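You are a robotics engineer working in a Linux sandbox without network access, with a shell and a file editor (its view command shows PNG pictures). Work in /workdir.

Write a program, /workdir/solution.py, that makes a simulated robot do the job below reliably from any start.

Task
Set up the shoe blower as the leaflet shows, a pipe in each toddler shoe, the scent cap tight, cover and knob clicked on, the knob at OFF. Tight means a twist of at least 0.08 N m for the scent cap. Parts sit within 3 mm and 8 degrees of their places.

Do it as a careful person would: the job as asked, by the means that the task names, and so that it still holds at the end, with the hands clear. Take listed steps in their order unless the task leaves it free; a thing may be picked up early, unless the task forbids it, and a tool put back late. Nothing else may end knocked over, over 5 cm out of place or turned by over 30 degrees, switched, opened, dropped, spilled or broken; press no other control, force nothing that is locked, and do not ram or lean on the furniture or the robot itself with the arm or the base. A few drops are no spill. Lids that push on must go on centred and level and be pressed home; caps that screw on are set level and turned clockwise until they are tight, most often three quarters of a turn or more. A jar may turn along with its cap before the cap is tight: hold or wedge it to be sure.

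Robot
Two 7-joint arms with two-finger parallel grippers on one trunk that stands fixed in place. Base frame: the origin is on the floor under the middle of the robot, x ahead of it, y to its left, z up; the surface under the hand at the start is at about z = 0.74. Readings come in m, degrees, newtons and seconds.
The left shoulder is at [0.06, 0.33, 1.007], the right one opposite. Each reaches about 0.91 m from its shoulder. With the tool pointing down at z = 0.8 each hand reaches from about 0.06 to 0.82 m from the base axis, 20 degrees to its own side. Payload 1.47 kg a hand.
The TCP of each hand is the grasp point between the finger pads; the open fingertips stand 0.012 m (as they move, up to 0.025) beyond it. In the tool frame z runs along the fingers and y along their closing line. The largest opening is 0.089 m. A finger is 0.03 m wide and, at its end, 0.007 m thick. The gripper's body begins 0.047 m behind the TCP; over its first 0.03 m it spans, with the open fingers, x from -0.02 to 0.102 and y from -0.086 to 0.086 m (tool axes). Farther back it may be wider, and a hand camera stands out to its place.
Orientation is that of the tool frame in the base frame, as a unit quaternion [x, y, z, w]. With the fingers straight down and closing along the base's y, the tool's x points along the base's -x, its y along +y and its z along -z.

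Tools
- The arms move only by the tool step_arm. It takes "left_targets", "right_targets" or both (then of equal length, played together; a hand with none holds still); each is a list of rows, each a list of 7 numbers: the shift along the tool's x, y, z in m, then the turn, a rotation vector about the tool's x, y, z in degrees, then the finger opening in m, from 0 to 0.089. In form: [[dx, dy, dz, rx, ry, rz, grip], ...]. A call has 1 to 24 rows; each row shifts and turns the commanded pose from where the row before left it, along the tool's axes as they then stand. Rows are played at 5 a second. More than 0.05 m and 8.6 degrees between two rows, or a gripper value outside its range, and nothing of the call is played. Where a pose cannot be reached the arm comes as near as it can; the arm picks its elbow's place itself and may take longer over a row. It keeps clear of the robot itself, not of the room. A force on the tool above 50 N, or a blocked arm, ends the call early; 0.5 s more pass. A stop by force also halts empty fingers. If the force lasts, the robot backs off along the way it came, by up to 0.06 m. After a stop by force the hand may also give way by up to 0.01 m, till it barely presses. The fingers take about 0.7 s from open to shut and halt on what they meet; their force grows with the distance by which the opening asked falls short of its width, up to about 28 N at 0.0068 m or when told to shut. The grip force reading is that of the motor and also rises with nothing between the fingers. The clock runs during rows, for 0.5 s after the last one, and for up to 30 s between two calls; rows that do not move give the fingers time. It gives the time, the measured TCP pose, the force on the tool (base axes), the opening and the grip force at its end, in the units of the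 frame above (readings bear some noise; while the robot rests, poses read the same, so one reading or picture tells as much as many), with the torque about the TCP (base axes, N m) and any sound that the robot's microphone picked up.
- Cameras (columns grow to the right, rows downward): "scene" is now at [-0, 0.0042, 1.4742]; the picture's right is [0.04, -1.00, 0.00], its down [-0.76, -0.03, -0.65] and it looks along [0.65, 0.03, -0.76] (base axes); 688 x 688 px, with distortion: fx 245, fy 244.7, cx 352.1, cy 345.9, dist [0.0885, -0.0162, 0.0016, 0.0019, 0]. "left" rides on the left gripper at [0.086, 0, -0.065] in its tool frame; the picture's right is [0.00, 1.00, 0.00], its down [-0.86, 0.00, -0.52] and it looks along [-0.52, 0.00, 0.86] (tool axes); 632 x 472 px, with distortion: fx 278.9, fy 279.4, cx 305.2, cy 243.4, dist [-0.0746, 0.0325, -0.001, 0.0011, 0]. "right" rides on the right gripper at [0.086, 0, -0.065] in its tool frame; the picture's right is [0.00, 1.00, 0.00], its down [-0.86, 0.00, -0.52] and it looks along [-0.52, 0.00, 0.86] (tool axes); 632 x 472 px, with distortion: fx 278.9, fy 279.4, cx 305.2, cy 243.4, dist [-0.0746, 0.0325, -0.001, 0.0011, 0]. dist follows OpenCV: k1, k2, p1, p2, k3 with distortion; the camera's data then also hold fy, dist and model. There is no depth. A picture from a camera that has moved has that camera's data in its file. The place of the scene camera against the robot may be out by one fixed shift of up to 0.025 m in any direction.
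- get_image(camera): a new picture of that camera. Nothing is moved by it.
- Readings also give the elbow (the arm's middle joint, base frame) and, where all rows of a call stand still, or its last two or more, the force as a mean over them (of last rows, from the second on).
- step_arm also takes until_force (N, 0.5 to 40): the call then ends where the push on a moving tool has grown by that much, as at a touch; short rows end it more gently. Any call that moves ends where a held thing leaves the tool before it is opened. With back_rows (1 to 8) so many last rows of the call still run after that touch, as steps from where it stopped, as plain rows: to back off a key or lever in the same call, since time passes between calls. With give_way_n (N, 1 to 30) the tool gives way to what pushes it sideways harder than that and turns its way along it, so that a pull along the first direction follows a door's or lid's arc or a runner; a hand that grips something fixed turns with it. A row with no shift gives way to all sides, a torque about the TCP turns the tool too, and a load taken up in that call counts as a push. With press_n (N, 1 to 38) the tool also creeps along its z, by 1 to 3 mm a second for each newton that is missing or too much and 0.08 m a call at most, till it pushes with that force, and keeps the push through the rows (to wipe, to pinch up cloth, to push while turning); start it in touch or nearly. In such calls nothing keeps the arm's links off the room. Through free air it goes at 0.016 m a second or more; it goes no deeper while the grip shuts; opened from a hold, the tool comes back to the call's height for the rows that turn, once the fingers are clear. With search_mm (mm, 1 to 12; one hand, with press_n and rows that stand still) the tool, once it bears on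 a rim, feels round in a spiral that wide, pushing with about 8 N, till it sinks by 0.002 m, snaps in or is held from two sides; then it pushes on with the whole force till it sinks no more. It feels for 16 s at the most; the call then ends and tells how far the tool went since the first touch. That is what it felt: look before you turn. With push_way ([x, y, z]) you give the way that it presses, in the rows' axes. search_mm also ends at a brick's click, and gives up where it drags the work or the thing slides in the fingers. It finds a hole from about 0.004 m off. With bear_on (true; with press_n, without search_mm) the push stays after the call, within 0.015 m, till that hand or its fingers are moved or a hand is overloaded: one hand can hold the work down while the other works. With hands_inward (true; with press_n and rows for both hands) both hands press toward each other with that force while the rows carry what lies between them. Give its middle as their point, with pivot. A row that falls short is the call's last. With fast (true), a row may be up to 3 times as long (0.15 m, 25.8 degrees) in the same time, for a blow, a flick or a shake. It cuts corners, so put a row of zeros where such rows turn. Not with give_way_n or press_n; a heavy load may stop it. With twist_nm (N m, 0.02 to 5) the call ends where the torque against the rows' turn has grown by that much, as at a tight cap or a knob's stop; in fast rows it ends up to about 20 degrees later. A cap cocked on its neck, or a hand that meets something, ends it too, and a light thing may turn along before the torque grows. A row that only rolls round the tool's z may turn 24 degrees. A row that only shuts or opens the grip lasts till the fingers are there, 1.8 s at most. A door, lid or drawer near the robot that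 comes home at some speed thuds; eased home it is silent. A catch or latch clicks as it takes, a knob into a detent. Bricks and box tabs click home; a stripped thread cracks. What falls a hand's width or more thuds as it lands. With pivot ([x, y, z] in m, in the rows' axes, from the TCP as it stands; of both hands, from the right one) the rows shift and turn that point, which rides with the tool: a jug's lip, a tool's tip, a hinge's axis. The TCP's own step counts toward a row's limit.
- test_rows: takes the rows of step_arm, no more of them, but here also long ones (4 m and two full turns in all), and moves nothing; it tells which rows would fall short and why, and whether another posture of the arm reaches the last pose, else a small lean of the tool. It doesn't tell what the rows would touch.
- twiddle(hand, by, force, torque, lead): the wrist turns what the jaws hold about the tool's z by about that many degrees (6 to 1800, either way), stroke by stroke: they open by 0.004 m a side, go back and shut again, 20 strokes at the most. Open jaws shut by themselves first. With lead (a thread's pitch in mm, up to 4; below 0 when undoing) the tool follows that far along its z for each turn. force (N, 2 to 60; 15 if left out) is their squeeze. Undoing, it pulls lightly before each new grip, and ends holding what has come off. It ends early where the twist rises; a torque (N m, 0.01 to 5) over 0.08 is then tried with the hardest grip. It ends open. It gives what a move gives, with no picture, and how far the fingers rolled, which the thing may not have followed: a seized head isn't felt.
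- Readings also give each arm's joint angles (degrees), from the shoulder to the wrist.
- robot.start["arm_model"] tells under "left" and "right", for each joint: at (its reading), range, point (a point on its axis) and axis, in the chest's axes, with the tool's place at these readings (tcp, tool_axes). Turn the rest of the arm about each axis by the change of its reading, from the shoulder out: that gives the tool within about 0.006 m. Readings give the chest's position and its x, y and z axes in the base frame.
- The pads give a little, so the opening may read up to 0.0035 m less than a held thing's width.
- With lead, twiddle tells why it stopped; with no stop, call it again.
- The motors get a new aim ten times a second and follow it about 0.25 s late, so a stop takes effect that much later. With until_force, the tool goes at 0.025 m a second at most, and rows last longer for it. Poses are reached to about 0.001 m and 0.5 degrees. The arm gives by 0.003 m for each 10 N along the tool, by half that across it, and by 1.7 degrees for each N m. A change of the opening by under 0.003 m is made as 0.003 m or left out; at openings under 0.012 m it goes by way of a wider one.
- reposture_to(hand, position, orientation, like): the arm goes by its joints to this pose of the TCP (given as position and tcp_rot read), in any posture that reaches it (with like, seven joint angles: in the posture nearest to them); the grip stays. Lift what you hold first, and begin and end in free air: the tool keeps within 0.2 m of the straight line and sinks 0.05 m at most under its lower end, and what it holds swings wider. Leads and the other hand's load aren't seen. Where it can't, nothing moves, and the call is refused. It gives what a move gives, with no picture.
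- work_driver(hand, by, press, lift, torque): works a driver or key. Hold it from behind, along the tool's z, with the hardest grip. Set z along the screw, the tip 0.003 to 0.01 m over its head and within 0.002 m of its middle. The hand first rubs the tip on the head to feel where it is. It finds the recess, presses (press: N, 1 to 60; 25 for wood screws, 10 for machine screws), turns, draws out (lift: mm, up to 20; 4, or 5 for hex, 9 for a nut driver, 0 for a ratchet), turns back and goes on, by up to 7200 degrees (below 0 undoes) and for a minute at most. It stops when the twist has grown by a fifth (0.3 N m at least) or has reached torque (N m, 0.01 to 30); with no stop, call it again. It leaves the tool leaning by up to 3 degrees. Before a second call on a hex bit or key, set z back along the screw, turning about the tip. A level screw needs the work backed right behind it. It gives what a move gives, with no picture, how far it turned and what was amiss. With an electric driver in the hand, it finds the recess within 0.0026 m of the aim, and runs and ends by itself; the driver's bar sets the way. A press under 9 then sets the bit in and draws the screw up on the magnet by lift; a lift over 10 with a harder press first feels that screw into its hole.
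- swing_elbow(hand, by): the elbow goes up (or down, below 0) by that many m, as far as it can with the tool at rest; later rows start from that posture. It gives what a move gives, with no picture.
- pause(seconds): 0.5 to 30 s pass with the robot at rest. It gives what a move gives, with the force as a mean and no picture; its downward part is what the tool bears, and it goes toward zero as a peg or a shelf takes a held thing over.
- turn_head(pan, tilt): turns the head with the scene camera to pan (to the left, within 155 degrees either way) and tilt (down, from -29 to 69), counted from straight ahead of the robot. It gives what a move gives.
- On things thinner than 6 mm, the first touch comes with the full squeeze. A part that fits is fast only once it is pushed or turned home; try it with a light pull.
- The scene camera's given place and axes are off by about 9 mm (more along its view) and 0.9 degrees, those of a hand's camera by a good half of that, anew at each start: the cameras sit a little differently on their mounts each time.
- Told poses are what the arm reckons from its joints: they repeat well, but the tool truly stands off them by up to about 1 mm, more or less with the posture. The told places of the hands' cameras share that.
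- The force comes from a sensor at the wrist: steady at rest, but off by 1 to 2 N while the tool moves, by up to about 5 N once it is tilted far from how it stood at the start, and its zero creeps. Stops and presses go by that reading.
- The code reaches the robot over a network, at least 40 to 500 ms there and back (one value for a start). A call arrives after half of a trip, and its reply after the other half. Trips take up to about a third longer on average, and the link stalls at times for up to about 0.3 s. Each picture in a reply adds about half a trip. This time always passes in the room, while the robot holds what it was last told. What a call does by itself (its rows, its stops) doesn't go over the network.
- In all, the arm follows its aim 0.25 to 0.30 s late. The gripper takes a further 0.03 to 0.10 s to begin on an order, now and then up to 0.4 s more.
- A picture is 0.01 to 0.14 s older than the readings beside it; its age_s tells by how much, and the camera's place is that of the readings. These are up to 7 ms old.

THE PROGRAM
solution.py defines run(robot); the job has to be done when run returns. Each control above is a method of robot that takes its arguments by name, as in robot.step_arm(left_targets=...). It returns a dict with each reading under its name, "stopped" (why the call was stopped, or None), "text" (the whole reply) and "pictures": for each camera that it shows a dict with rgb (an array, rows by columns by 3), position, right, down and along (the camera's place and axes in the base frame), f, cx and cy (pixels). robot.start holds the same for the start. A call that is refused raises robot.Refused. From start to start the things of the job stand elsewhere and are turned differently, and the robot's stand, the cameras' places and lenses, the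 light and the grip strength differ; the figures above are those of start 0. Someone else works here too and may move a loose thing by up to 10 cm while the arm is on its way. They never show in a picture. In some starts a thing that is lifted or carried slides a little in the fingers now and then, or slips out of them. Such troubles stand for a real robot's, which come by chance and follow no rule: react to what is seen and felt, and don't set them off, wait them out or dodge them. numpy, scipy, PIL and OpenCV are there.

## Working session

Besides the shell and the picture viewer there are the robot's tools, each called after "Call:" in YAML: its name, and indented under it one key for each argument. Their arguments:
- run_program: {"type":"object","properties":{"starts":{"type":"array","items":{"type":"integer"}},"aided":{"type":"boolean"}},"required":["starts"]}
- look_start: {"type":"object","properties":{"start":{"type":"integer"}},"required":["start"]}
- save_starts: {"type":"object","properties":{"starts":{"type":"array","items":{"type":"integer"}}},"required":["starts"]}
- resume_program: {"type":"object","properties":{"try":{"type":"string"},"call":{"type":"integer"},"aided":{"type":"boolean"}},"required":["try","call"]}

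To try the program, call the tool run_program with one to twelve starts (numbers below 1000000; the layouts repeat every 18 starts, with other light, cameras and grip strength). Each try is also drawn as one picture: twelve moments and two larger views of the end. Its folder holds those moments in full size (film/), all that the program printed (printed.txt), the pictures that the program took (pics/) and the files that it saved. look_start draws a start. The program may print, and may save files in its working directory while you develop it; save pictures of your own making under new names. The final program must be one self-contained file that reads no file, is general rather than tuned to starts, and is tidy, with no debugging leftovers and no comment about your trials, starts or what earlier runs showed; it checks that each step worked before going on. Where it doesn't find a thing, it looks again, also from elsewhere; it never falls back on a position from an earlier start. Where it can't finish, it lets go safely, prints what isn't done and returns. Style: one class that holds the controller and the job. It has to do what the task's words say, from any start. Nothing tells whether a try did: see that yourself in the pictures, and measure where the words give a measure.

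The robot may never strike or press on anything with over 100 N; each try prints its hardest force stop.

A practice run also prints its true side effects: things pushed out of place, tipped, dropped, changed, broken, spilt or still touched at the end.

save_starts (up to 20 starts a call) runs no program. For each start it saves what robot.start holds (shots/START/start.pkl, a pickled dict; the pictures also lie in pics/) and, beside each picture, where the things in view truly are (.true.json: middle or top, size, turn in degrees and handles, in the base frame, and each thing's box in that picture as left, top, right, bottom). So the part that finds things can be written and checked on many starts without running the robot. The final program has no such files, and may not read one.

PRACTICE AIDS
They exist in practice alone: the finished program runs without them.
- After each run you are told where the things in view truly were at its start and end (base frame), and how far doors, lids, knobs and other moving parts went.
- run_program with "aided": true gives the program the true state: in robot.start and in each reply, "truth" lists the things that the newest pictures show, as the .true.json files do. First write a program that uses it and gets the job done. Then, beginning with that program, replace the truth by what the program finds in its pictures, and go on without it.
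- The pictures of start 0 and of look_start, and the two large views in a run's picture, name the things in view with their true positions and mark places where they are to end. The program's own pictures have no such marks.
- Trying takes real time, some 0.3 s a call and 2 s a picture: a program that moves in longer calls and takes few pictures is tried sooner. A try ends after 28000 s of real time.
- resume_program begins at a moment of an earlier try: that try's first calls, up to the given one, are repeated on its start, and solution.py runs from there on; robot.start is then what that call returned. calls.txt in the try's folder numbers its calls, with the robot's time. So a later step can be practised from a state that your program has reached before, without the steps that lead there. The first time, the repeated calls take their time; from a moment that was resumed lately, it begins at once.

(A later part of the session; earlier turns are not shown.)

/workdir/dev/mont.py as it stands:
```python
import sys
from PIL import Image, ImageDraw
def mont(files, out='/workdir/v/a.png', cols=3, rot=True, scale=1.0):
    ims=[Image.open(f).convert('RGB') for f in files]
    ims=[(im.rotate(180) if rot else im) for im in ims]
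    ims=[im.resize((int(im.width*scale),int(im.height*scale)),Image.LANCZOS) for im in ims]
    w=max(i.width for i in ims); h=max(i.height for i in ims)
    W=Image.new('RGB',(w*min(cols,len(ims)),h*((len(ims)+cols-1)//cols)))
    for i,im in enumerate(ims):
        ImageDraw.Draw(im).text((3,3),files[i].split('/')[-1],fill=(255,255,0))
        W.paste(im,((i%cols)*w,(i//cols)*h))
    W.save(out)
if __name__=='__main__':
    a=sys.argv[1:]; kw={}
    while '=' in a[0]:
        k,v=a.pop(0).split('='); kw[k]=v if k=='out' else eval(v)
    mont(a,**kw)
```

View /workdir/v/a.png

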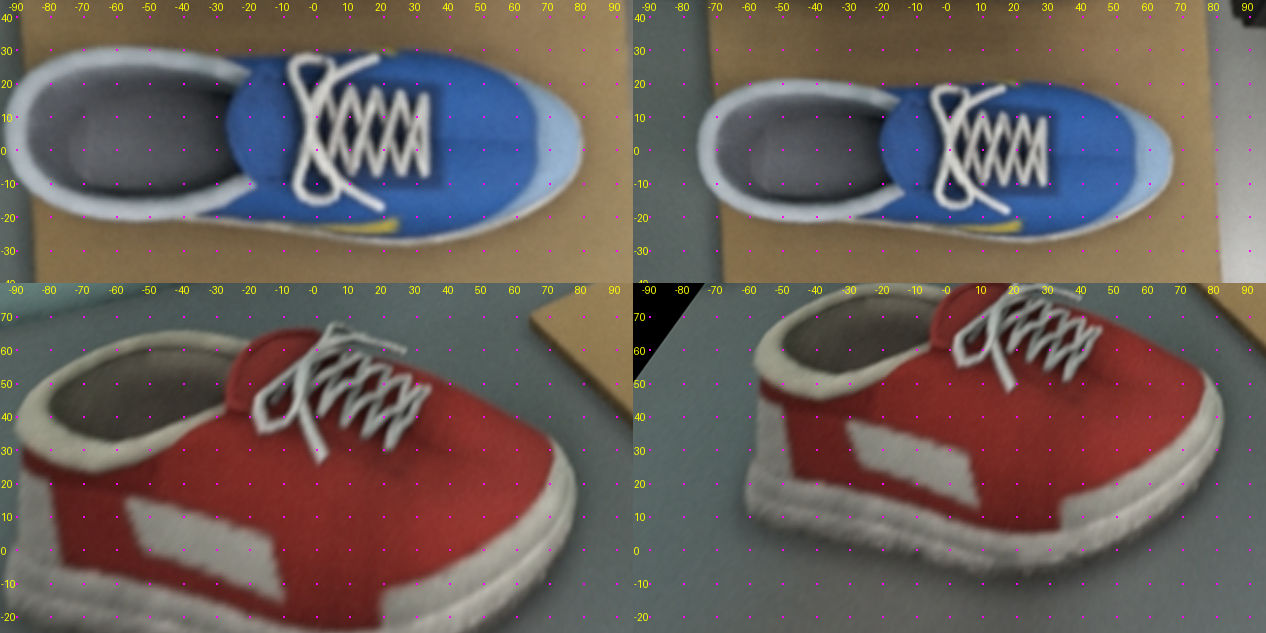

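```bash
cd /workdir; d=runs/006_start7; python3 dev/mont.py scale=0.72 cols=4 $d/R0[0-3].png $d/L0[4-7].png
```

```text
(no output)
```

View /workdir/v/a.png

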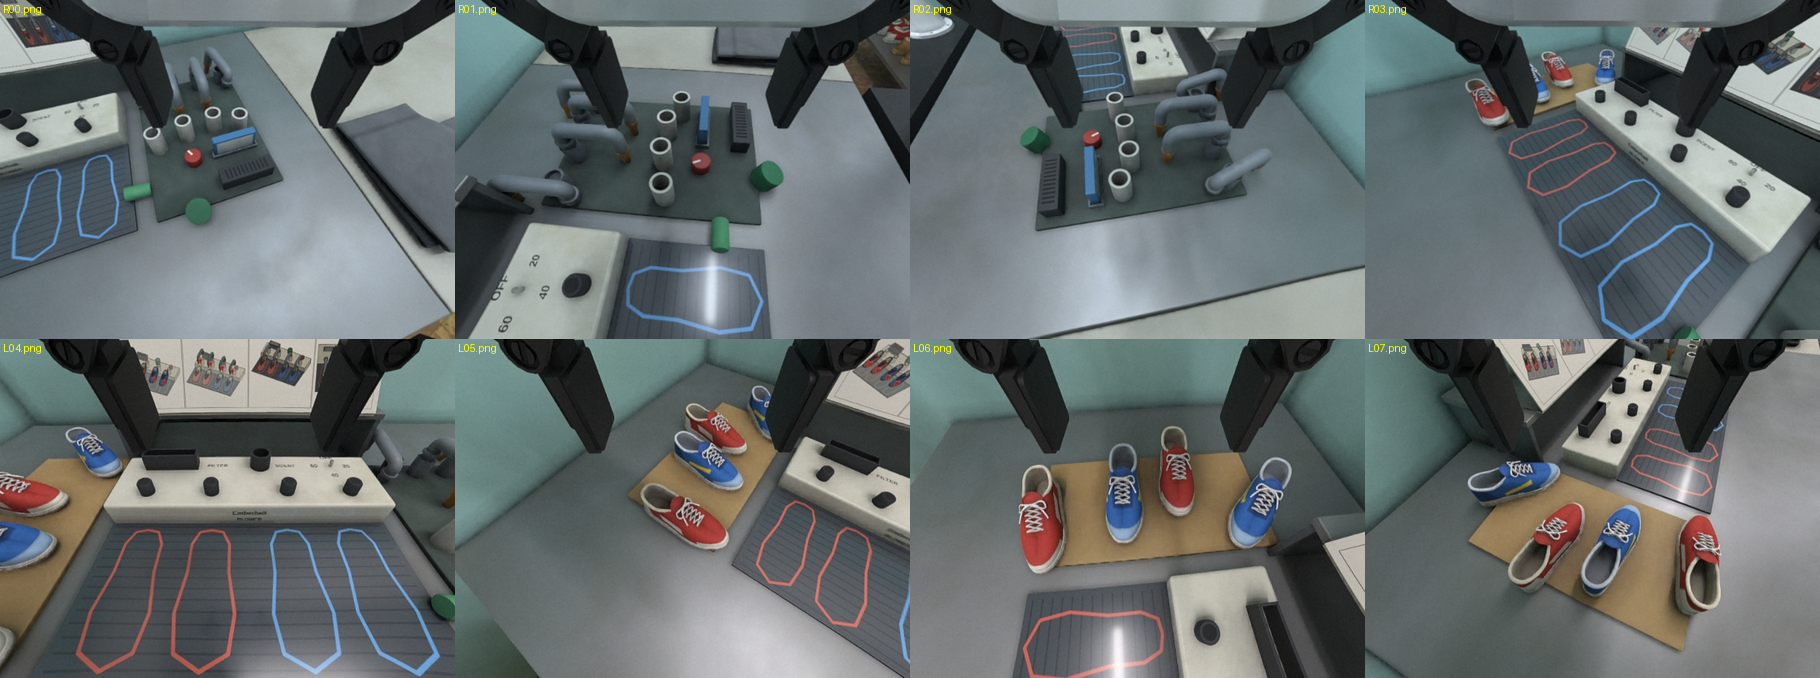

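Call:
run_program:
  starts: [18,21,23,26,27,30,31,32,33,35]
  aided: true

```text
start 18: the program ran to its end; ended at 55 s after 29 calls; force stops 0; side effects: none; picture: runs/007_start18/film.png
truly, at the start (base frame, m): riser tube middle [0.653, -0.205, 0.773], turned -90.0 degrees; air pipe middle [0.759, -0.205, 0.789], turned -90.0 degrees; riser tube middle [0.653, -0.263, 0.773], turned -90.0 degrees; air pipe middle [0.759, -0.263, 0.789], turned -90.0 degrees; riser tube middle [0.653, -0.321, 0.773], turned -90.0 degrees; air pipe middle [0.759, -0.321, 0.789], turned -90.0 degrees; riser tube middle [0.653, -0.379, 0.773], turned -90.0 degrees; air pipe middle [0.722, -0.451, 0.756], turned 90.0 degrees; air filter middle [0.593, -0.342, 0.77], turned -90.0 degrees; scent cartridge middle [0.59, -0.205, 0.769], turned -90.0 degrees; red toddler shoe middle [0.546, 0.399, 0.778], turned -78.0 degrees; red toddler shoe middle [0.724, 0.423, 0.778], turned -84.0 degrees; blue toddler shoe middle [0.634, 0.418, 0.778], turned -85.0 degrees; blue toddler shoe middle [0.828, 0.419, 0.778], turned -79.0 degrees; filter cover middle [0.53, -0.342, 0.762], turned -90.0 degrees; scent cap middle [0.488, -0.173, 0.759], turned -176.0 degrees
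truly, at the end (base frame, m): riser tube middle [0.653, -0.205, 0.773], turned -90.0 degrees; air pipe middle [0.759, -0.205, 0.789], turned -90.0 degrees; riser tube middle [0.653, -0.263, 0.773], turned -90.0 degrees; air pipe middle [0.759, -0.263, 0.789], turned -90.0 degrees; riser tube middle [0.653, -0.321, 0.773], turned -90.0 degrees; air pipe middle [0.759, -0.321, 0.789], turned -90.0 degrees; riser tube middle [0.653, -0.379, 0.773], turned -90.0 degrees; air pipe middle [0.722, -0.451, 0.756], turned 90.0 degrees; air filter middle [0.593, -0.342, 0.77], turned -90.0 degrees; scent cartridge middle [0.59, -0.205, 0.769], turned -90.0 degrees; red toddler shoe middle [0.546, 0.399, 0.778], turned -78.0 degrees; red toddler shoe middle [0.724, 0.423, 0.778], turned -84.0 degrees; blue toddler shoe middle [0.634, 0.418, 0.778], turned -85.0 degrees; blue toddler shoe middle [0.828, 0.419, 0.778], turned -79.0 degrees; filter cover middle [0.53, -0.342, 0.762], turned -90.0 degrees; scent cap middle [0.488, -0.173, 0.759], turned -176.0 degrees

start 21: the program ran to its end; ended at 51 s after 29 calls; force stops 0; side effects: none; picture: runs/007_start21/film.png
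truly, at the start (base frame, m): riser tube middle [0.603, -0.105, 0.773], turned -90.0 degrees; air pipe middle [0.709, -0.105, 0.789], turned -90.0 degrees; riser tube middle [0.603, -0.163, 0.773], turned -90.0 degrees; air pipe middle [0.709, -0.163, 0.789], turned -90.0 degrees; riser tube middle [0.603, -0.221, 0.773], turned -90.0 degrees; air pipe middle [0.709, -0.221, 0.789], turned -90.0 degrees; riser tube middle [0.603, -0.279, 0.773], turned -90.0 degrees; air pipe middle [0.709, -0.279, 0.789], turned -90.0 degrees; air filter middle [0.543, -0.242, 0.77], turned -90.0 degrees; scent cartridge middle [0.521, -0.055, 0.756], turned 5.0 degrees; red toddler shoe middle [0.457, 0.513, 0.778], turned -36.0 degrees; red toddler shoe middle [0.686, 0.527, 0.778], turned -86.0 degrees; blue toddler shoe middle [0.595, 0.525, 0.778], turned -87.0 degrees; blue toddler shoe middle [0.823, 0.587, 0.777], turned -55.0 degrees; filter cover middle [0.423, -0.232, 0.754], turned 92.0 degrees; scent cap middle [0.438, -0.141, 0.76], turned 125.0 degrees
truly, at the end (base frame, m): riser tube middle [0.603, -0.105, 0.773], turned -90.0 degrees; air pipe middle [0.709, -0.105, 0.789], turned -90.0 degrees; riser tube middle [0.603, -0.163, 0.773], turned -90.0 degrees; air pipe middle [0.709, -0.163, 0.789], turned -90.0 degrees; riser tube middle [0.603, -0.221, 0.773], turned -90.0 degrees; air pipe middle [0.709, -0.221, 0.789], turned -90.0 degrees; riser tube middle [0.603, -0.279, 0.773], turned -90.0 degrees; air pipe middle [0.709, -0.279, 0.789], turned -90.0 degrees; air filter middle [0.543, -0.242, 0.77], turned -90.0 degrees; scent cartridge middle [0.521, -0.055, 0.756], turned 5.0 degrees; red toddler shoe middle [0.457, 0.513, 0.778], turned -36.0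 degrees; red toddler shoe middle [0.686, 0.527, 0.778], turned -86.0 degrees; blue toddler shoe middle [0.595, 0.525, 0.778], turned -87.0 degrees; blue toddler shoe middle [0.823, 0.587, 0.777], turned -55.0 degrees; filter cover middle [0.423, -0.232, 0.754], turned 92.0 degrees; scent cap middle [0.438, -0.141, 0.76], turned 125.0 degrees

start 23: the program ran to its end; ended at 56 s after 29 calls; force stops 0; side effects: none; picture: runs/007_start23/film.png
truly, at the start (base frame, m): riser tube middle [0.603, -0.155, 0.773], turned -90.0 degrees; air pipe middle [0.709, -0.155, 0.789], turned -90.0 degrees; riser tube middle [0.603, -0.213, 0.773], turned -90.0 degrees; air pipe middle [0.709, -0.213, 0.789], turned -90.0 degrees; riser tube middle [0.603, -0.271, 0.773], turned -90.0 degrees; air pipe middle [0.709, -0.271, 0.789], turned -90.0 degrees; riser tube middle [0.603, -0.329, 0.773], turned -90.0 degrees; air pipe middle [0.709, -0.329, 0.789], turned -90.0 degrees; air filter middle [0.543, -0.292, 0.77], turned -90.0 degrees; scent cartridge middle [0.54, -0.155, 0.769], turned -90.0 degrees; red toddler shoe middle [0.474, 0.441, 0.778], turned -80.0 degrees; red toddler shoe middle [0.637, 0.544, 0.778], turned 100.0 degrees; blue toddler shoe middle [0.563, 0.458, 0.778], turned -87.0 degrees; blue toddler shoe middle [0.742, 0.477, 0.778], turned -79.0 degrees; filter cover middle [0.285, -0.228, 0.754], turned -150.0 degrees; scent cap middle [0.439, -0.202, 0.76], turned -51.0 degrees
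truly, at the end (base frame, m): riser tube middle [0.603, -0.155, 0.773], turned -90.0 degrees; air pipe middle [0.709, -0.155, 0.789], turned -90.0 degrees; riser tube middle [0.603, -0.213, 0.773], turned -90.0 degrees; air pipe middle [0.709, -0.213, 0.789], turned -90.0 degrees; riser tube middle [0.603, -0.271, 0.773], turned -90.0 degrees; air pipe middle [0.709, -0.271, 0.789], turned -90.0 degrees; riser tube middle [0.603, -0.329, 0.773], turned -90.0 degrees; air pipe middle [0.709, -0.329, 0.789], turned -90.0 degrees; air filter middle [0.543, -0.292, 0.77], turned -90.0 degrees; scent cartridge middle [0.54, -0.155, 0.769], turned -90.0 degrees; red toddler shoe middle [0.474, 0.441, 0.778], turned -80.0 degrees; red toddler shoe middle [0.637, 0.544, 0.778], turned 100.0 degrees; blue toddler shoe middle [0.563, 0.458, 0.778], turned -87.0 degrees; blue toddler shoe middle [0.742, 0.477, 0.778], turned -79.0 degrees; filter cover middle [0.285, -0.228, 0.754], turned -150.0 degrees; scent cap middle [0.439, -0.202, 0.76], turned -51.0 degrees

start 26: the program ran to its end; ended at 54 s after 29 calls; force stops 0; side effects: none; picture: runs/007_start26/film.png
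truly, at the start (base frame, m): riser tube middle [0.653, -0.155, 0.773], turned -90.0 degrees; air pipe middle [0.759, -0.155, 0.789], turned -90.0 degrees; riser tube middle [0.653, -0.213, 0.773], turned -90.0 degrees; air pipe middle [0.759, -0.213, 0.789], turned -90.0 degrees; riser tube middle [0.653, -0.271, 0.773], turned -90.0 degrees; air pipe middle [0.759, -0.271, 0.789], turned -90.0 degrees; riser tube middle [0.653, -0.329, 0.773], turned -90.0 degrees; air pipe middle [0.759, -0.329, 0.789], turned -90.0 degrees; air filter middle [0.593, -0.292, 0.77], turned -90.0 degrees; scent cartridge middle [0.59, -0.155, 0.769], turned -90.0 degrees; red toddler shoe middle [0.554, 0.44, 0.778], turned -84.0 degrees; red toddler shoe middle [0.734, 0.445, 0.778], turned -90.0 degrees; blue toddler shoe middle [0.644, 0.451, 0.778], turned -91.0 degrees; blue toddler shoe middle [0.852, 0.503, 0.778], turned 46.0 degrees; filter cover middle [0.53, -0.292, 0.762], turned -90.0 degrees; scent cap middle [0.531, -0.137, 0.763], turned 156.0 degrees
truly, at the end (base frame, m): riser tube middle [0.653, -0.155, 0.773], turned -90.0 degrees; air pipe middle [0.759, -0.155, 0.789], turned -90.0 degrees; riser tube middle [0.653, -0.213, 0.773], turned -90.0 degrees; air pipe middle [0.759, -0.213, 0.789], turned -90.0 degrees; riser tube middle [0.653, -0.271, 0.773], turned -90.0 degrees; air pipe middle [0.759, -0.271, 0.789], turned -90.0 degrees; riser tube middle [0.653, -0.329, 0.773], turned -90.0 degrees; air pipe middle [0.759, -0.329, 0.789], turned -90.0 degrees; air filter middle [0.593, -0.292, 0.77], turned -90.0 degrees; scent cartridge middle [0.59, -0.155, 0.769], turned -90.0 degrees; red toddler shoe middle [0.554, 0.44, 0.778], turned -84.0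 degrees; red toddler shoe middle [0.734, 0.445, 0.778], turned -90.0 degrees; blue toddler shoe middle [0.644, 0.451, 0.778], turned -91.0 degrees; blue toddler shoe middle [0.852, 0.503, 0.778], turned 46.0 degrees; filter cover middle [0.53, -0.292, 0.762], turned -90.0 degrees; scent cap middle [0.531, -0.137, 0.763], turned 156.0 degrees

start 27: the program ran to its end; ended at 63 s after 29 calls; force stops 0; side effects: none; picture: runs/007_start27/film.png
truly, at the start (base frame, m): riser tube middle [0.603, -0.205, 0.773], turned -90.0 degrees; air pipe middle [0.709, -0.205, 0.789], turned -90.0 degrees; riser tube middle [0.603, -0.263, 0.773], turned -90.0 degrees; air pipe middle [0.709, -0.263, 0.789], turned -90.0 degrees; riser tube middle [0.603, -0.321, 0.773], turned -90.0 degrees; air pipe middle [0.709, -0.321, 0.789], turned -90.0 degrees; riser tube middle [0.603, -0.379, 0.773], turned -90.0 degrees; air pipe middle [0.709, -0.379, 0.789], turned -90.0 degrees; air filter middle [0.543, -0.342, 0.77], turned -90.0 degrees; scent cartridge middle [0.523, -0.153, 0.756], turned 178.0 degrees; red toddler shoe middle [0.495, 0.402, 0.778], turned -86.0 degrees; red toddler shoe middle [0.697, 0.505, 0.778], turned -81.0 degrees; blue toddler shoe middle [0.585, 0.41, 0.778], turned -93.0 degrees; blue toddler shoe middle [0.8, 0.489, 0.778], turned 89.0 degrees; filter cover middle [0.438, -0.361, 0.761], turned -43.0 degrees; scent cap middle [0.44, -0.242, 0.761], turned -89.0 degrees
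truly, at the end (base frame, m): riser tube middle [0.603, -0.205, 0.773], turned -90.0 degrees; air pipe middle [0.709, -0.205, 0.789], turned -90.0 degrees; riser tube middle [0.603, -0.263, 0.773], turned -90.0 degrees; air pipe middle [0.709, -0.263, 0.789], turned -90.0 degrees; riser tube middle [0.603, -0.321, 0.773], turned -90.0 degrees; air pipe middle [0.709, -0.321, 0.789], turned -90.0 degrees; riser tube middle [0.603, -0.379, 0.773], turned -90.0 degrees; air pipe middle [0.709, -0.379, 0.789], turned -90.0 degrees; air filter middle [0.543, -0.342, 0.77], turned -90.0 degrees; scent cartridge middle [0.523, -0.153, 0.756], turned 178.0 degrees; red toddler shoe middle [0.495, 0.402, 0.778], turned -86.0 degrees; red toddler shoe middle [0.697, 0.505, 0.778], turned -81.0 degrees; blue toddler shoe middle [0.585, 0.41, 0.778], turned -93.0 degrees; blue toddler shoe middle [0.8, 0.489, 0.778], turned 89.0 degrees; filter cover middle [0.438, -0.361, 0.761], turned -43.0 degrees; scent cap middle [0.44, -0.242, 0.761], turned -89.0 degrees

start 30: the program ran to its end; ended at 51 s after 29 calls; force stops 0; side effects: none; picture: runs/007_start30/film.png
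truly, at the start (base frame, m): riser tube middle [0.597, -0.186, 0.773], turned -167.0 degrees; air pipe middle [0.709, -0.204, 0.789], turned -89.0 degrees; riser tube middle [0.603, -0.263, 0.773], turned -90.0 degrees; air pipe middle [0.768, -0.242, 0.769], turned -73.0 degrees; riser tube middle [0.57, -0.323, 0.773], turned -158.0 degrees; air pipe middle [0.709, -0.321, 0.789], turned -90.0 degrees; riser tube middle [0.603, -0.379, 0.773], turned -90.0 degrees; air pipe middle [0.709, -0.379, 0.789], turned -90.0 degrees; air filter middle [0.518, -0.373, 0.77], turned -90.0 degrees; scent cartridge middle [0.54, -0.205, 0.769], turned -90.0 degrees; red toddler shoe middle [0.462, 0.42, 0.778], turned -144.0 degrees; red toddler shoe middle [0.673, 0.498, 0.778], turned 95.0 degrees; blue toddler shoe middle [0.589, 0.417, 0.778], turned -91.0 degrees; blue toddler shoe middle [0.821, 0.455, 0.777], turned 169.0 degrees; filter cover middle [0.48, -0.342, 0.762], turned -90.0 degrees; scent cap middle [0.457, -0.214, 0.763], turned -143.0 degrees
truly, at the end (base frame, m): riser tube middle [0.597, -0.186, 0.773], turned -167.0 degrees; air pipe middle [0.709, -0.204, 0.789], turned -89.0 degrees; riser tube middle [0.603, -0.263, 0.773], turned -90.0 degrees; air pipe middle [0.768, -0.242, 0.769], turned -73.0 degrees; riser tube middle [0.57, -0.323, 0.773], turned -158.0 degrees; air pipe middle [0.709, -0.321, 0.789], turned -90.0 degrees; riser tube middle [0.603, -0.379, 0.773], turned -90.0 degrees; air pipe middle [0.709, -0.379, 0.789], turned -90.0 degrees; air filter middle [0.518, -0.373, 0.77], turned -90.0 degrees; scent cartridge middle [0.54, -0.205, 0.769], turned -90.0 degrees; red toddler shoe middle [0.462, 0.42, 0.778], turned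 -144.0 degrees; red toddler shoe middle [0.673, 0.498, 0.778], turned 95.0 degrees; blue toddler shoe middle [0.589, 0.417, 0.778], turned -91.0 degrees; blue toddler shoe middle [0.821, 0.455, 0.777], turned 169.0 degrees; filter cover middle [0.48, -0.342, 0.762], turned -90.0 degrees; scent cap middle [0.457, -0.214, 0.763], turned -143.0 degrees

start 31: the program ran to its end; ended at 55 s after 29 calls; force stops 0; side effects: none; picture: runs/007_start31/film.png
truly, at the start (base frame, m): riser tube middle [0.603, -0.155, 0.773], turned -90.0 degrees; air pipe middle [0.742, -0.116, 0.77], turned -59.0 degrees; riser tube middle [0.603, -0.213, 0.773], turned -90.0 degrees; air pipe middle [0.709, -0.213, 0.789], turned -90.0 degrees; riser tube middle [0.603, -0.271, 0.773], turned -90.0 degrees; air pipe middle [0.709, -0.271, 0.789], turned -90.0 degrees; riser tube middle [0.603, -0.329, 0.773], turned -90.0 degrees; air pipe middle [0.668, -0.354, 0.757], turned 68.0 degrees; air filter middle [0.543, -0.292, 0.77], turned -90.0 degrees; scent cartridge middle [0.517, -0.156, 0.769], turned -167.0 degrees; red toddler shoe middle [0.447, 0.455, 0.778], turned -106.0 degrees; red toddler shoe middle [0.665, 0.47, 0.778], turned -93.0 degrees; blue toddler shoe middle [0.576, 0.48, 0.778], turned -94.0 degrees; blue toddler shoe middle [0.8, 0.484, 0.778], turned 8.0 degrees; filter cover middle [0.36, -0.284, 0.754], turned -19.0 degrees; scent cap middle [0.451, -0.18, 0.763], turned 64.0 degrees
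truly, at the end (base frame, m): riser tube middle [0.603, -0.155, 0.773], turned -90.0 degrees; air pipe middle [0.742, -0.116, 0.77], turned -59.0 degrees; riser tube middle [0.603, -0.213, 0.773], turned -90.0 degrees; air pipe middle [0.709, -0.213, 0.789], turned -90.0 degrees; riser tube middle [0.603, -0.271, 0.773], turned -90.0 degrees; air pipe middle [0.709, -0.271, 0.789], turned -90.0 degrees; riser tube middle [0.603, -0.329, 0.773], turned -90.0 degrees; air pipe middle [0.668, -0.354, 0.757], turned 68.0 degrees; air filter middle [0.543, -0.292, 0.77], turned -90.0 degrees; scent cartridge middle [0.517, -0.156, 0.769], turned -167.0 degrees; red toddler shoe middle [0.447, 0.455, 0.778], turned -106.0 degrees; red toddler shoe middle [0.665, 0.47, 0.778], turned -93.0 degrees; blue toddler shoe middle [0.576, 0.48, 0.778], turned -94.0 degrees; blue toddler shoe middle [0.8, 0.484, 0.778], turned 8.0 degrees; filter cover middle [0.36, -0.284, 0.754], turned -19.0 degrees; scent cap middle [0.451, -0.18, 0.763], turned 64.0 degrees

start 32: the program ran to its end; ended at 53 s after 29 calls; force stops 0; side effects: none; picture: runs/007_start32/film.png
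truly, at the start (base frame, m): riser tube middle [0.603, -0.205, 0.773], turned -90.0 degrees; air pipe middle [0.709, -0.205, 0.789], turned -90.0 degrees; riser tube middle [0.603, -0.263, 0.773], turned -90.0 degrees; air pipe middle [0.709, -0.263, 0.789], turned -90.0 degrees; riser tube middle [0.603, -0.321, 0.773], turned -90.0 degrees; air pipe middle [0.709, -0.321, 0.789], turned -90.0 degrees; riser tube middle [0.603, -0.379, 0.773], turned -90.0 degrees; air pipe middle [0.776, -0.405, 0.753], turned 77.0 degrees; air filter middle [0.543, -0.342, 0.77], turned -90.0 degrees; scent cartridge middle [0.514, -0.153, 0.756], turned 128.0 degrees; red toddler shoe middle [0.458, 0.414, 0.778], turned 10.0 degrees; red toddler shoe middle [0.675, 0.402, 0.778], turned -92.0 degrees; blue toddler shoe middle [0.585, 0.41, 0.778], turned -93.0 degrees; blue toddler shoe middle [0.798, 0.422, 0.778], turned -3.0 degrees; filter cover middle [0.352, -0.35, 0.754], turned -140.0 degrees; scent cap middle [0.455, -0.204, 0.763], turned 82.0 degrees
truly, at the end (base frame, m): riser tube middle [0.603, -0.205, 0.773], turned -90.0 degrees; air pipe middle [0.709, -0.205, 0.789], turned -90.0 degrees; riser tube middle [0.603, -0.263, 0.773], turned -90.0 degrees; air pipe middle [0.709, -0.263, 0.789], turned -90.0 degrees; riser tube middle [0.603, -0.321, 0.773], turned -90.0 degrees; air pipe middle [0.709, -0.321, 0.789], turned -90.0 degrees; riser tube middle [0.603, -0.379, 0.773], turned -90.0 degrees; air pipe middle [0.776, -0.405, 0.753], turned 77.0 degrees; air filter middle [0.543, -0.342, 0.77], turned -90.0 degrees; scent cartridge middle [0.514, -0.153, 0.756], turned 128.0 degrees; red toddler shoe middle [0.458, 0.414, 0.778], turned 10.0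 degrees; red toddler shoe middle [0.675, 0.402, 0.778], turned -92.0 degrees; blue toddler shoe middle [0.585, 0.41, 0.778], turned -93.0 degrees; blue toddler shoe middle [0.798, 0.422, 0.778], turned -3.0 degrees; filter cover middle [0.352, -0.35, 0.754], turned -140.0 degrees; scent cap middle [0.455, -0.204, 0.763], turned 82.0 degrees

start 33: the program ran to its end; ended at 52 s after 29 calls; force stops 0; side effects: none; picture: runs/007_start33/film.png
truly, at the start (base frame, m): riser tube middle [0.603, -0.205, 0.773], turned -90.0 degrees; air pipe middle [0.709, -0.205, 0.789], turned -90.0 degrees; riser tube middle [0.603, -0.263, 0.773], turned -90.0 degrees; air pipe middle [0.709, -0.263, 0.789], turned -90.0 degrees; riser tube middle [0.603, -0.321, 0.773], turned -90.0 degrees; air pipe middle [0.709, -0.321, 0.789], turned -90.0 degrees; riser tube middle [0.509, -0.384, 0.773], turned 76.0 degrees; air pipe middle [0.747, -0.453, 0.754], turned 37.0 degrees; air filter middle [0.563, -0.362, 0.77], turned -90.0 degrees; scent cartridge middle [0.54, -0.205, 0.769], turned -90.0 degrees; red toddler shoe middle [0.495, 0.402, 0.778], turned -86.0 degrees; red toddler shoe middle [0.675, 0.402, 0.778], turned -92.0 degrees; blue toddler shoe middle [0.585, 0.41, 0.778], turned -93.0 degrees; blue toddler shoe middle [0.799, 0.475, 0.778], turned -145.0 degrees; filter cover middle [0.44, -0.321, 0.761], turned 115.0 degrees; scent cap middle [0.483, -0.222, 0.763], turned -156.0 degrees
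truly, at the end (base frame, m): riser tube middle [0.603, -0.205, 0.773], turned -90.0 degrees; air pipe middle [0.709, -0.205, 0.789], turned -90.0 degrees; riser tube middle [0.603, -0.263, 0.773], turned -90.0 degrees; air pipe middle [0.709, -0.263, 0.789], turned -90.0 degrees; riser tube middle [0.603, -0.321, 0.773], turned -90.0 degrees; air pipe middle [0.709, -0.321, 0.789], turned -90.0 degrees; riser tube middle [0.509, -0.384, 0.773], turned 76.0 degrees; air pipe middle [0.747, -0.453, 0.754], turned 37.0 degrees; air filter middle [0.563, -0.362, 0.77], turned -90.0 degrees; scent cartridge middle [0.54, -0.205, 0.769], turned -90.0 degrees; red toddler shoe middle [0.495, 0.402, 0.778], turned -86.0 degrees; red toddler shoe middle [0.675, 0.402, 0.778], turned -92.0 degrees; blue toddler shoe middle [0.585, 0.41, 0.778], turned -93.0 degrees; blue toddler shoe middle [0.799, 0.475, 0.778], turned -145.0 degrees; filter cover middle [0.44, -0.321, 0.761], turned 115.0 degrees; scent cap middle [0.483, -0.222, 0.763], turned -156.0 degrees

start 35: the program ran to its end; ended at 66 s after 29 calls; force stops 0; side effects: none; picture: runs/007_start35/film.png
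truly, at the start (base frame, m): riser tube middle [0.603, -0.205, 0.773], turned -90.0 degrees; air pipe middle [0.709, -0.205, 0.789], turned -90.0 degrees; riser tube middle [0.603, -0.263, 0.773], turned -90.0 degrees; air pipe middle [0.709, -0.263, 0.789], turned -90.0 degrees; riser tube middle [0.603, -0.321, 0.773], turned -90.0 degrees; air pipe middle [0.709, -0.321, 0.789], turned -90.0 degrees; riser tube middle [0.603, -0.379, 0.773], turned -90.0 degrees; air pipe middle [0.709, -0.379, 0.789], turned -90.0 degrees; air filter middle [0.543, -0.342, 0.77], turned -90.0 degrees; scent cartridge middle [0.514, -0.184, 0.769], turned 40.0 degrees; red toddler shoe middle [0.45, 0.401, 0.778], turned -114.0 degrees; red toddler shoe middle [0.672, 0.408, 0.778], turned -94.0 degrees; blue toddler shoe middle [0.582, 0.42, 0.778], turned -95.0 degrees; blue toddler shoe middle [0.813, 0.473, 0.778], turned 132.0 degrees; filter cover middle [0.273, -0.302, 0.754], turned -102.0 degrees; scent cap middle [0.442, -0.251, 0.761], turned 82.0 degrees
truly, at the end (base frame, m): riser tube middle [0.603, -0.205, 0.773], turned -90.0 degrees; air pipe middle [0.709, -0.205, 0.789], turned -90.0 degrees; riser tube middle [0.603, -0.263, 0.773], turned -90.0 degrees; air pipe middle [0.709, -0.263, 0.789], turned -90.0 degrees; riser tube middle [0.603, -0.321, 0.773], turned -90.0 degrees; air pipe middle [0.709, -0.321, 0.789], turned -90.0 degrees; riser tube middle [0.603, -0.379, 0.773], turned -90.0 degrees; air pipe middle [0.709, -0.379, 0.789], turned -90.0 degrees; air filter middle [0.543, -0.342, 0.77], turned -90.0 degrees; scent cartridge middle [0.514, -0.184, 0.769], turned 40.0 degrees; red toddler shoe middle [0.45, 0.401, 0.778], turned -114.0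 degrees; red toddler shoe middle [0.672, 0.408, 0.778], turned -94.0 degrees; blue toddler shoe middle [0.582, 0.42, 0.778], turned -95.0 degrees; blue toddler shoe middle [0.813, 0.473, 0.778], turned 132.0 degrees; filter cover middle [0.273, -0.302, 0.754], turned -102.0 degrees; scent cap middle [0.442, -0.251, 0.761], turned 82.0 degrees
```

```bash
cd /workdir; grep -c shot runs/007*/log.txt; grep -h "UNREACH\|REFUS" runs/*/log.txt; python3 dev/mont.py scale=0.55 cols=5 runs/007*/R01.png
```

```text
runs/007_start18/log.txt:9
runs/007_start21/log.txt:9
runs/007_start23/log.txt:9
runs/007_start26/log.txt:9
runs/007_start27/log.txt:9
runs/007_start30/log.txt:9
runs/007_start31/log.txt:9
runs/007_start32/log.txt:9
runs/007_start33/log.txt:9
runs/007_start35/log.txt:9
```

View /workdir/v/a.png

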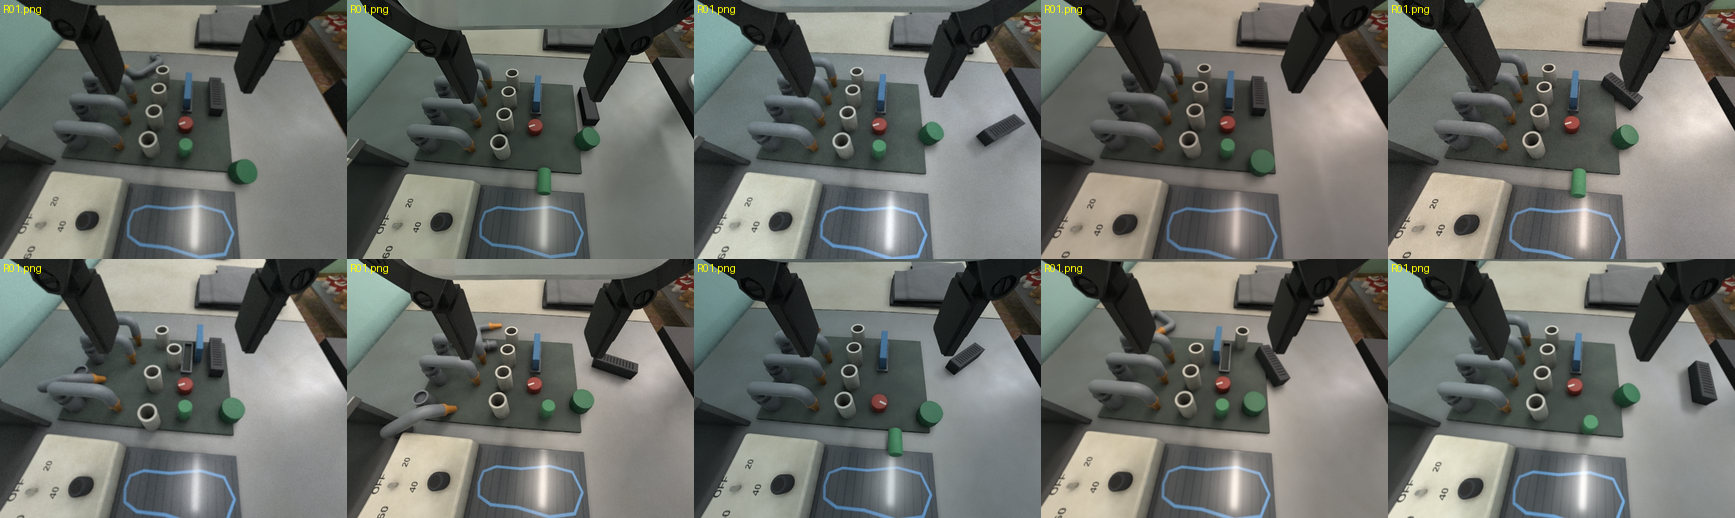

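```bash
cd /workdir; ls dev runs; wc -l dev/*.py
```

```text
dev:
base.py
cam.py
dv.py
e1.py
e2.py
e3.py
e4.py
f1.py
k1.py
k2.py
m1.py
m2.py
m3.py
mont.py
p0_head.py
p1_kin.py
p2_mesh.py
p3_vision.py
x.py

runs:
002_start1
003_start0
004_start3
005_start0
006_start1
006_start11
006_start2
006_start7
007_start18
007_start21
007_start23
007_start26
007_start27
007_start30
007_start31
007_start32
007_start33
007_start35
   47 dev/base.py
   74 dev/cam.py
   55 dev/dv.py
   19 dev/e1.py
   20 dev/e2.py
   25 dev/e3.py
   18 dev/e4.py
   54 dev/f1.py
   13 dev/k1.py
   14 dev/k2.py
   26 dev/m1.py
   32 dev/m2.py
    8 dev/m3.py
   17 dev/mont.py
   87 dev/p0_head.py
   55 dev/p1_kin.py
   83 dev/p2_mesh.py
  125 dev/p3_vision.py
   48 dev/x.py
  820 total
```

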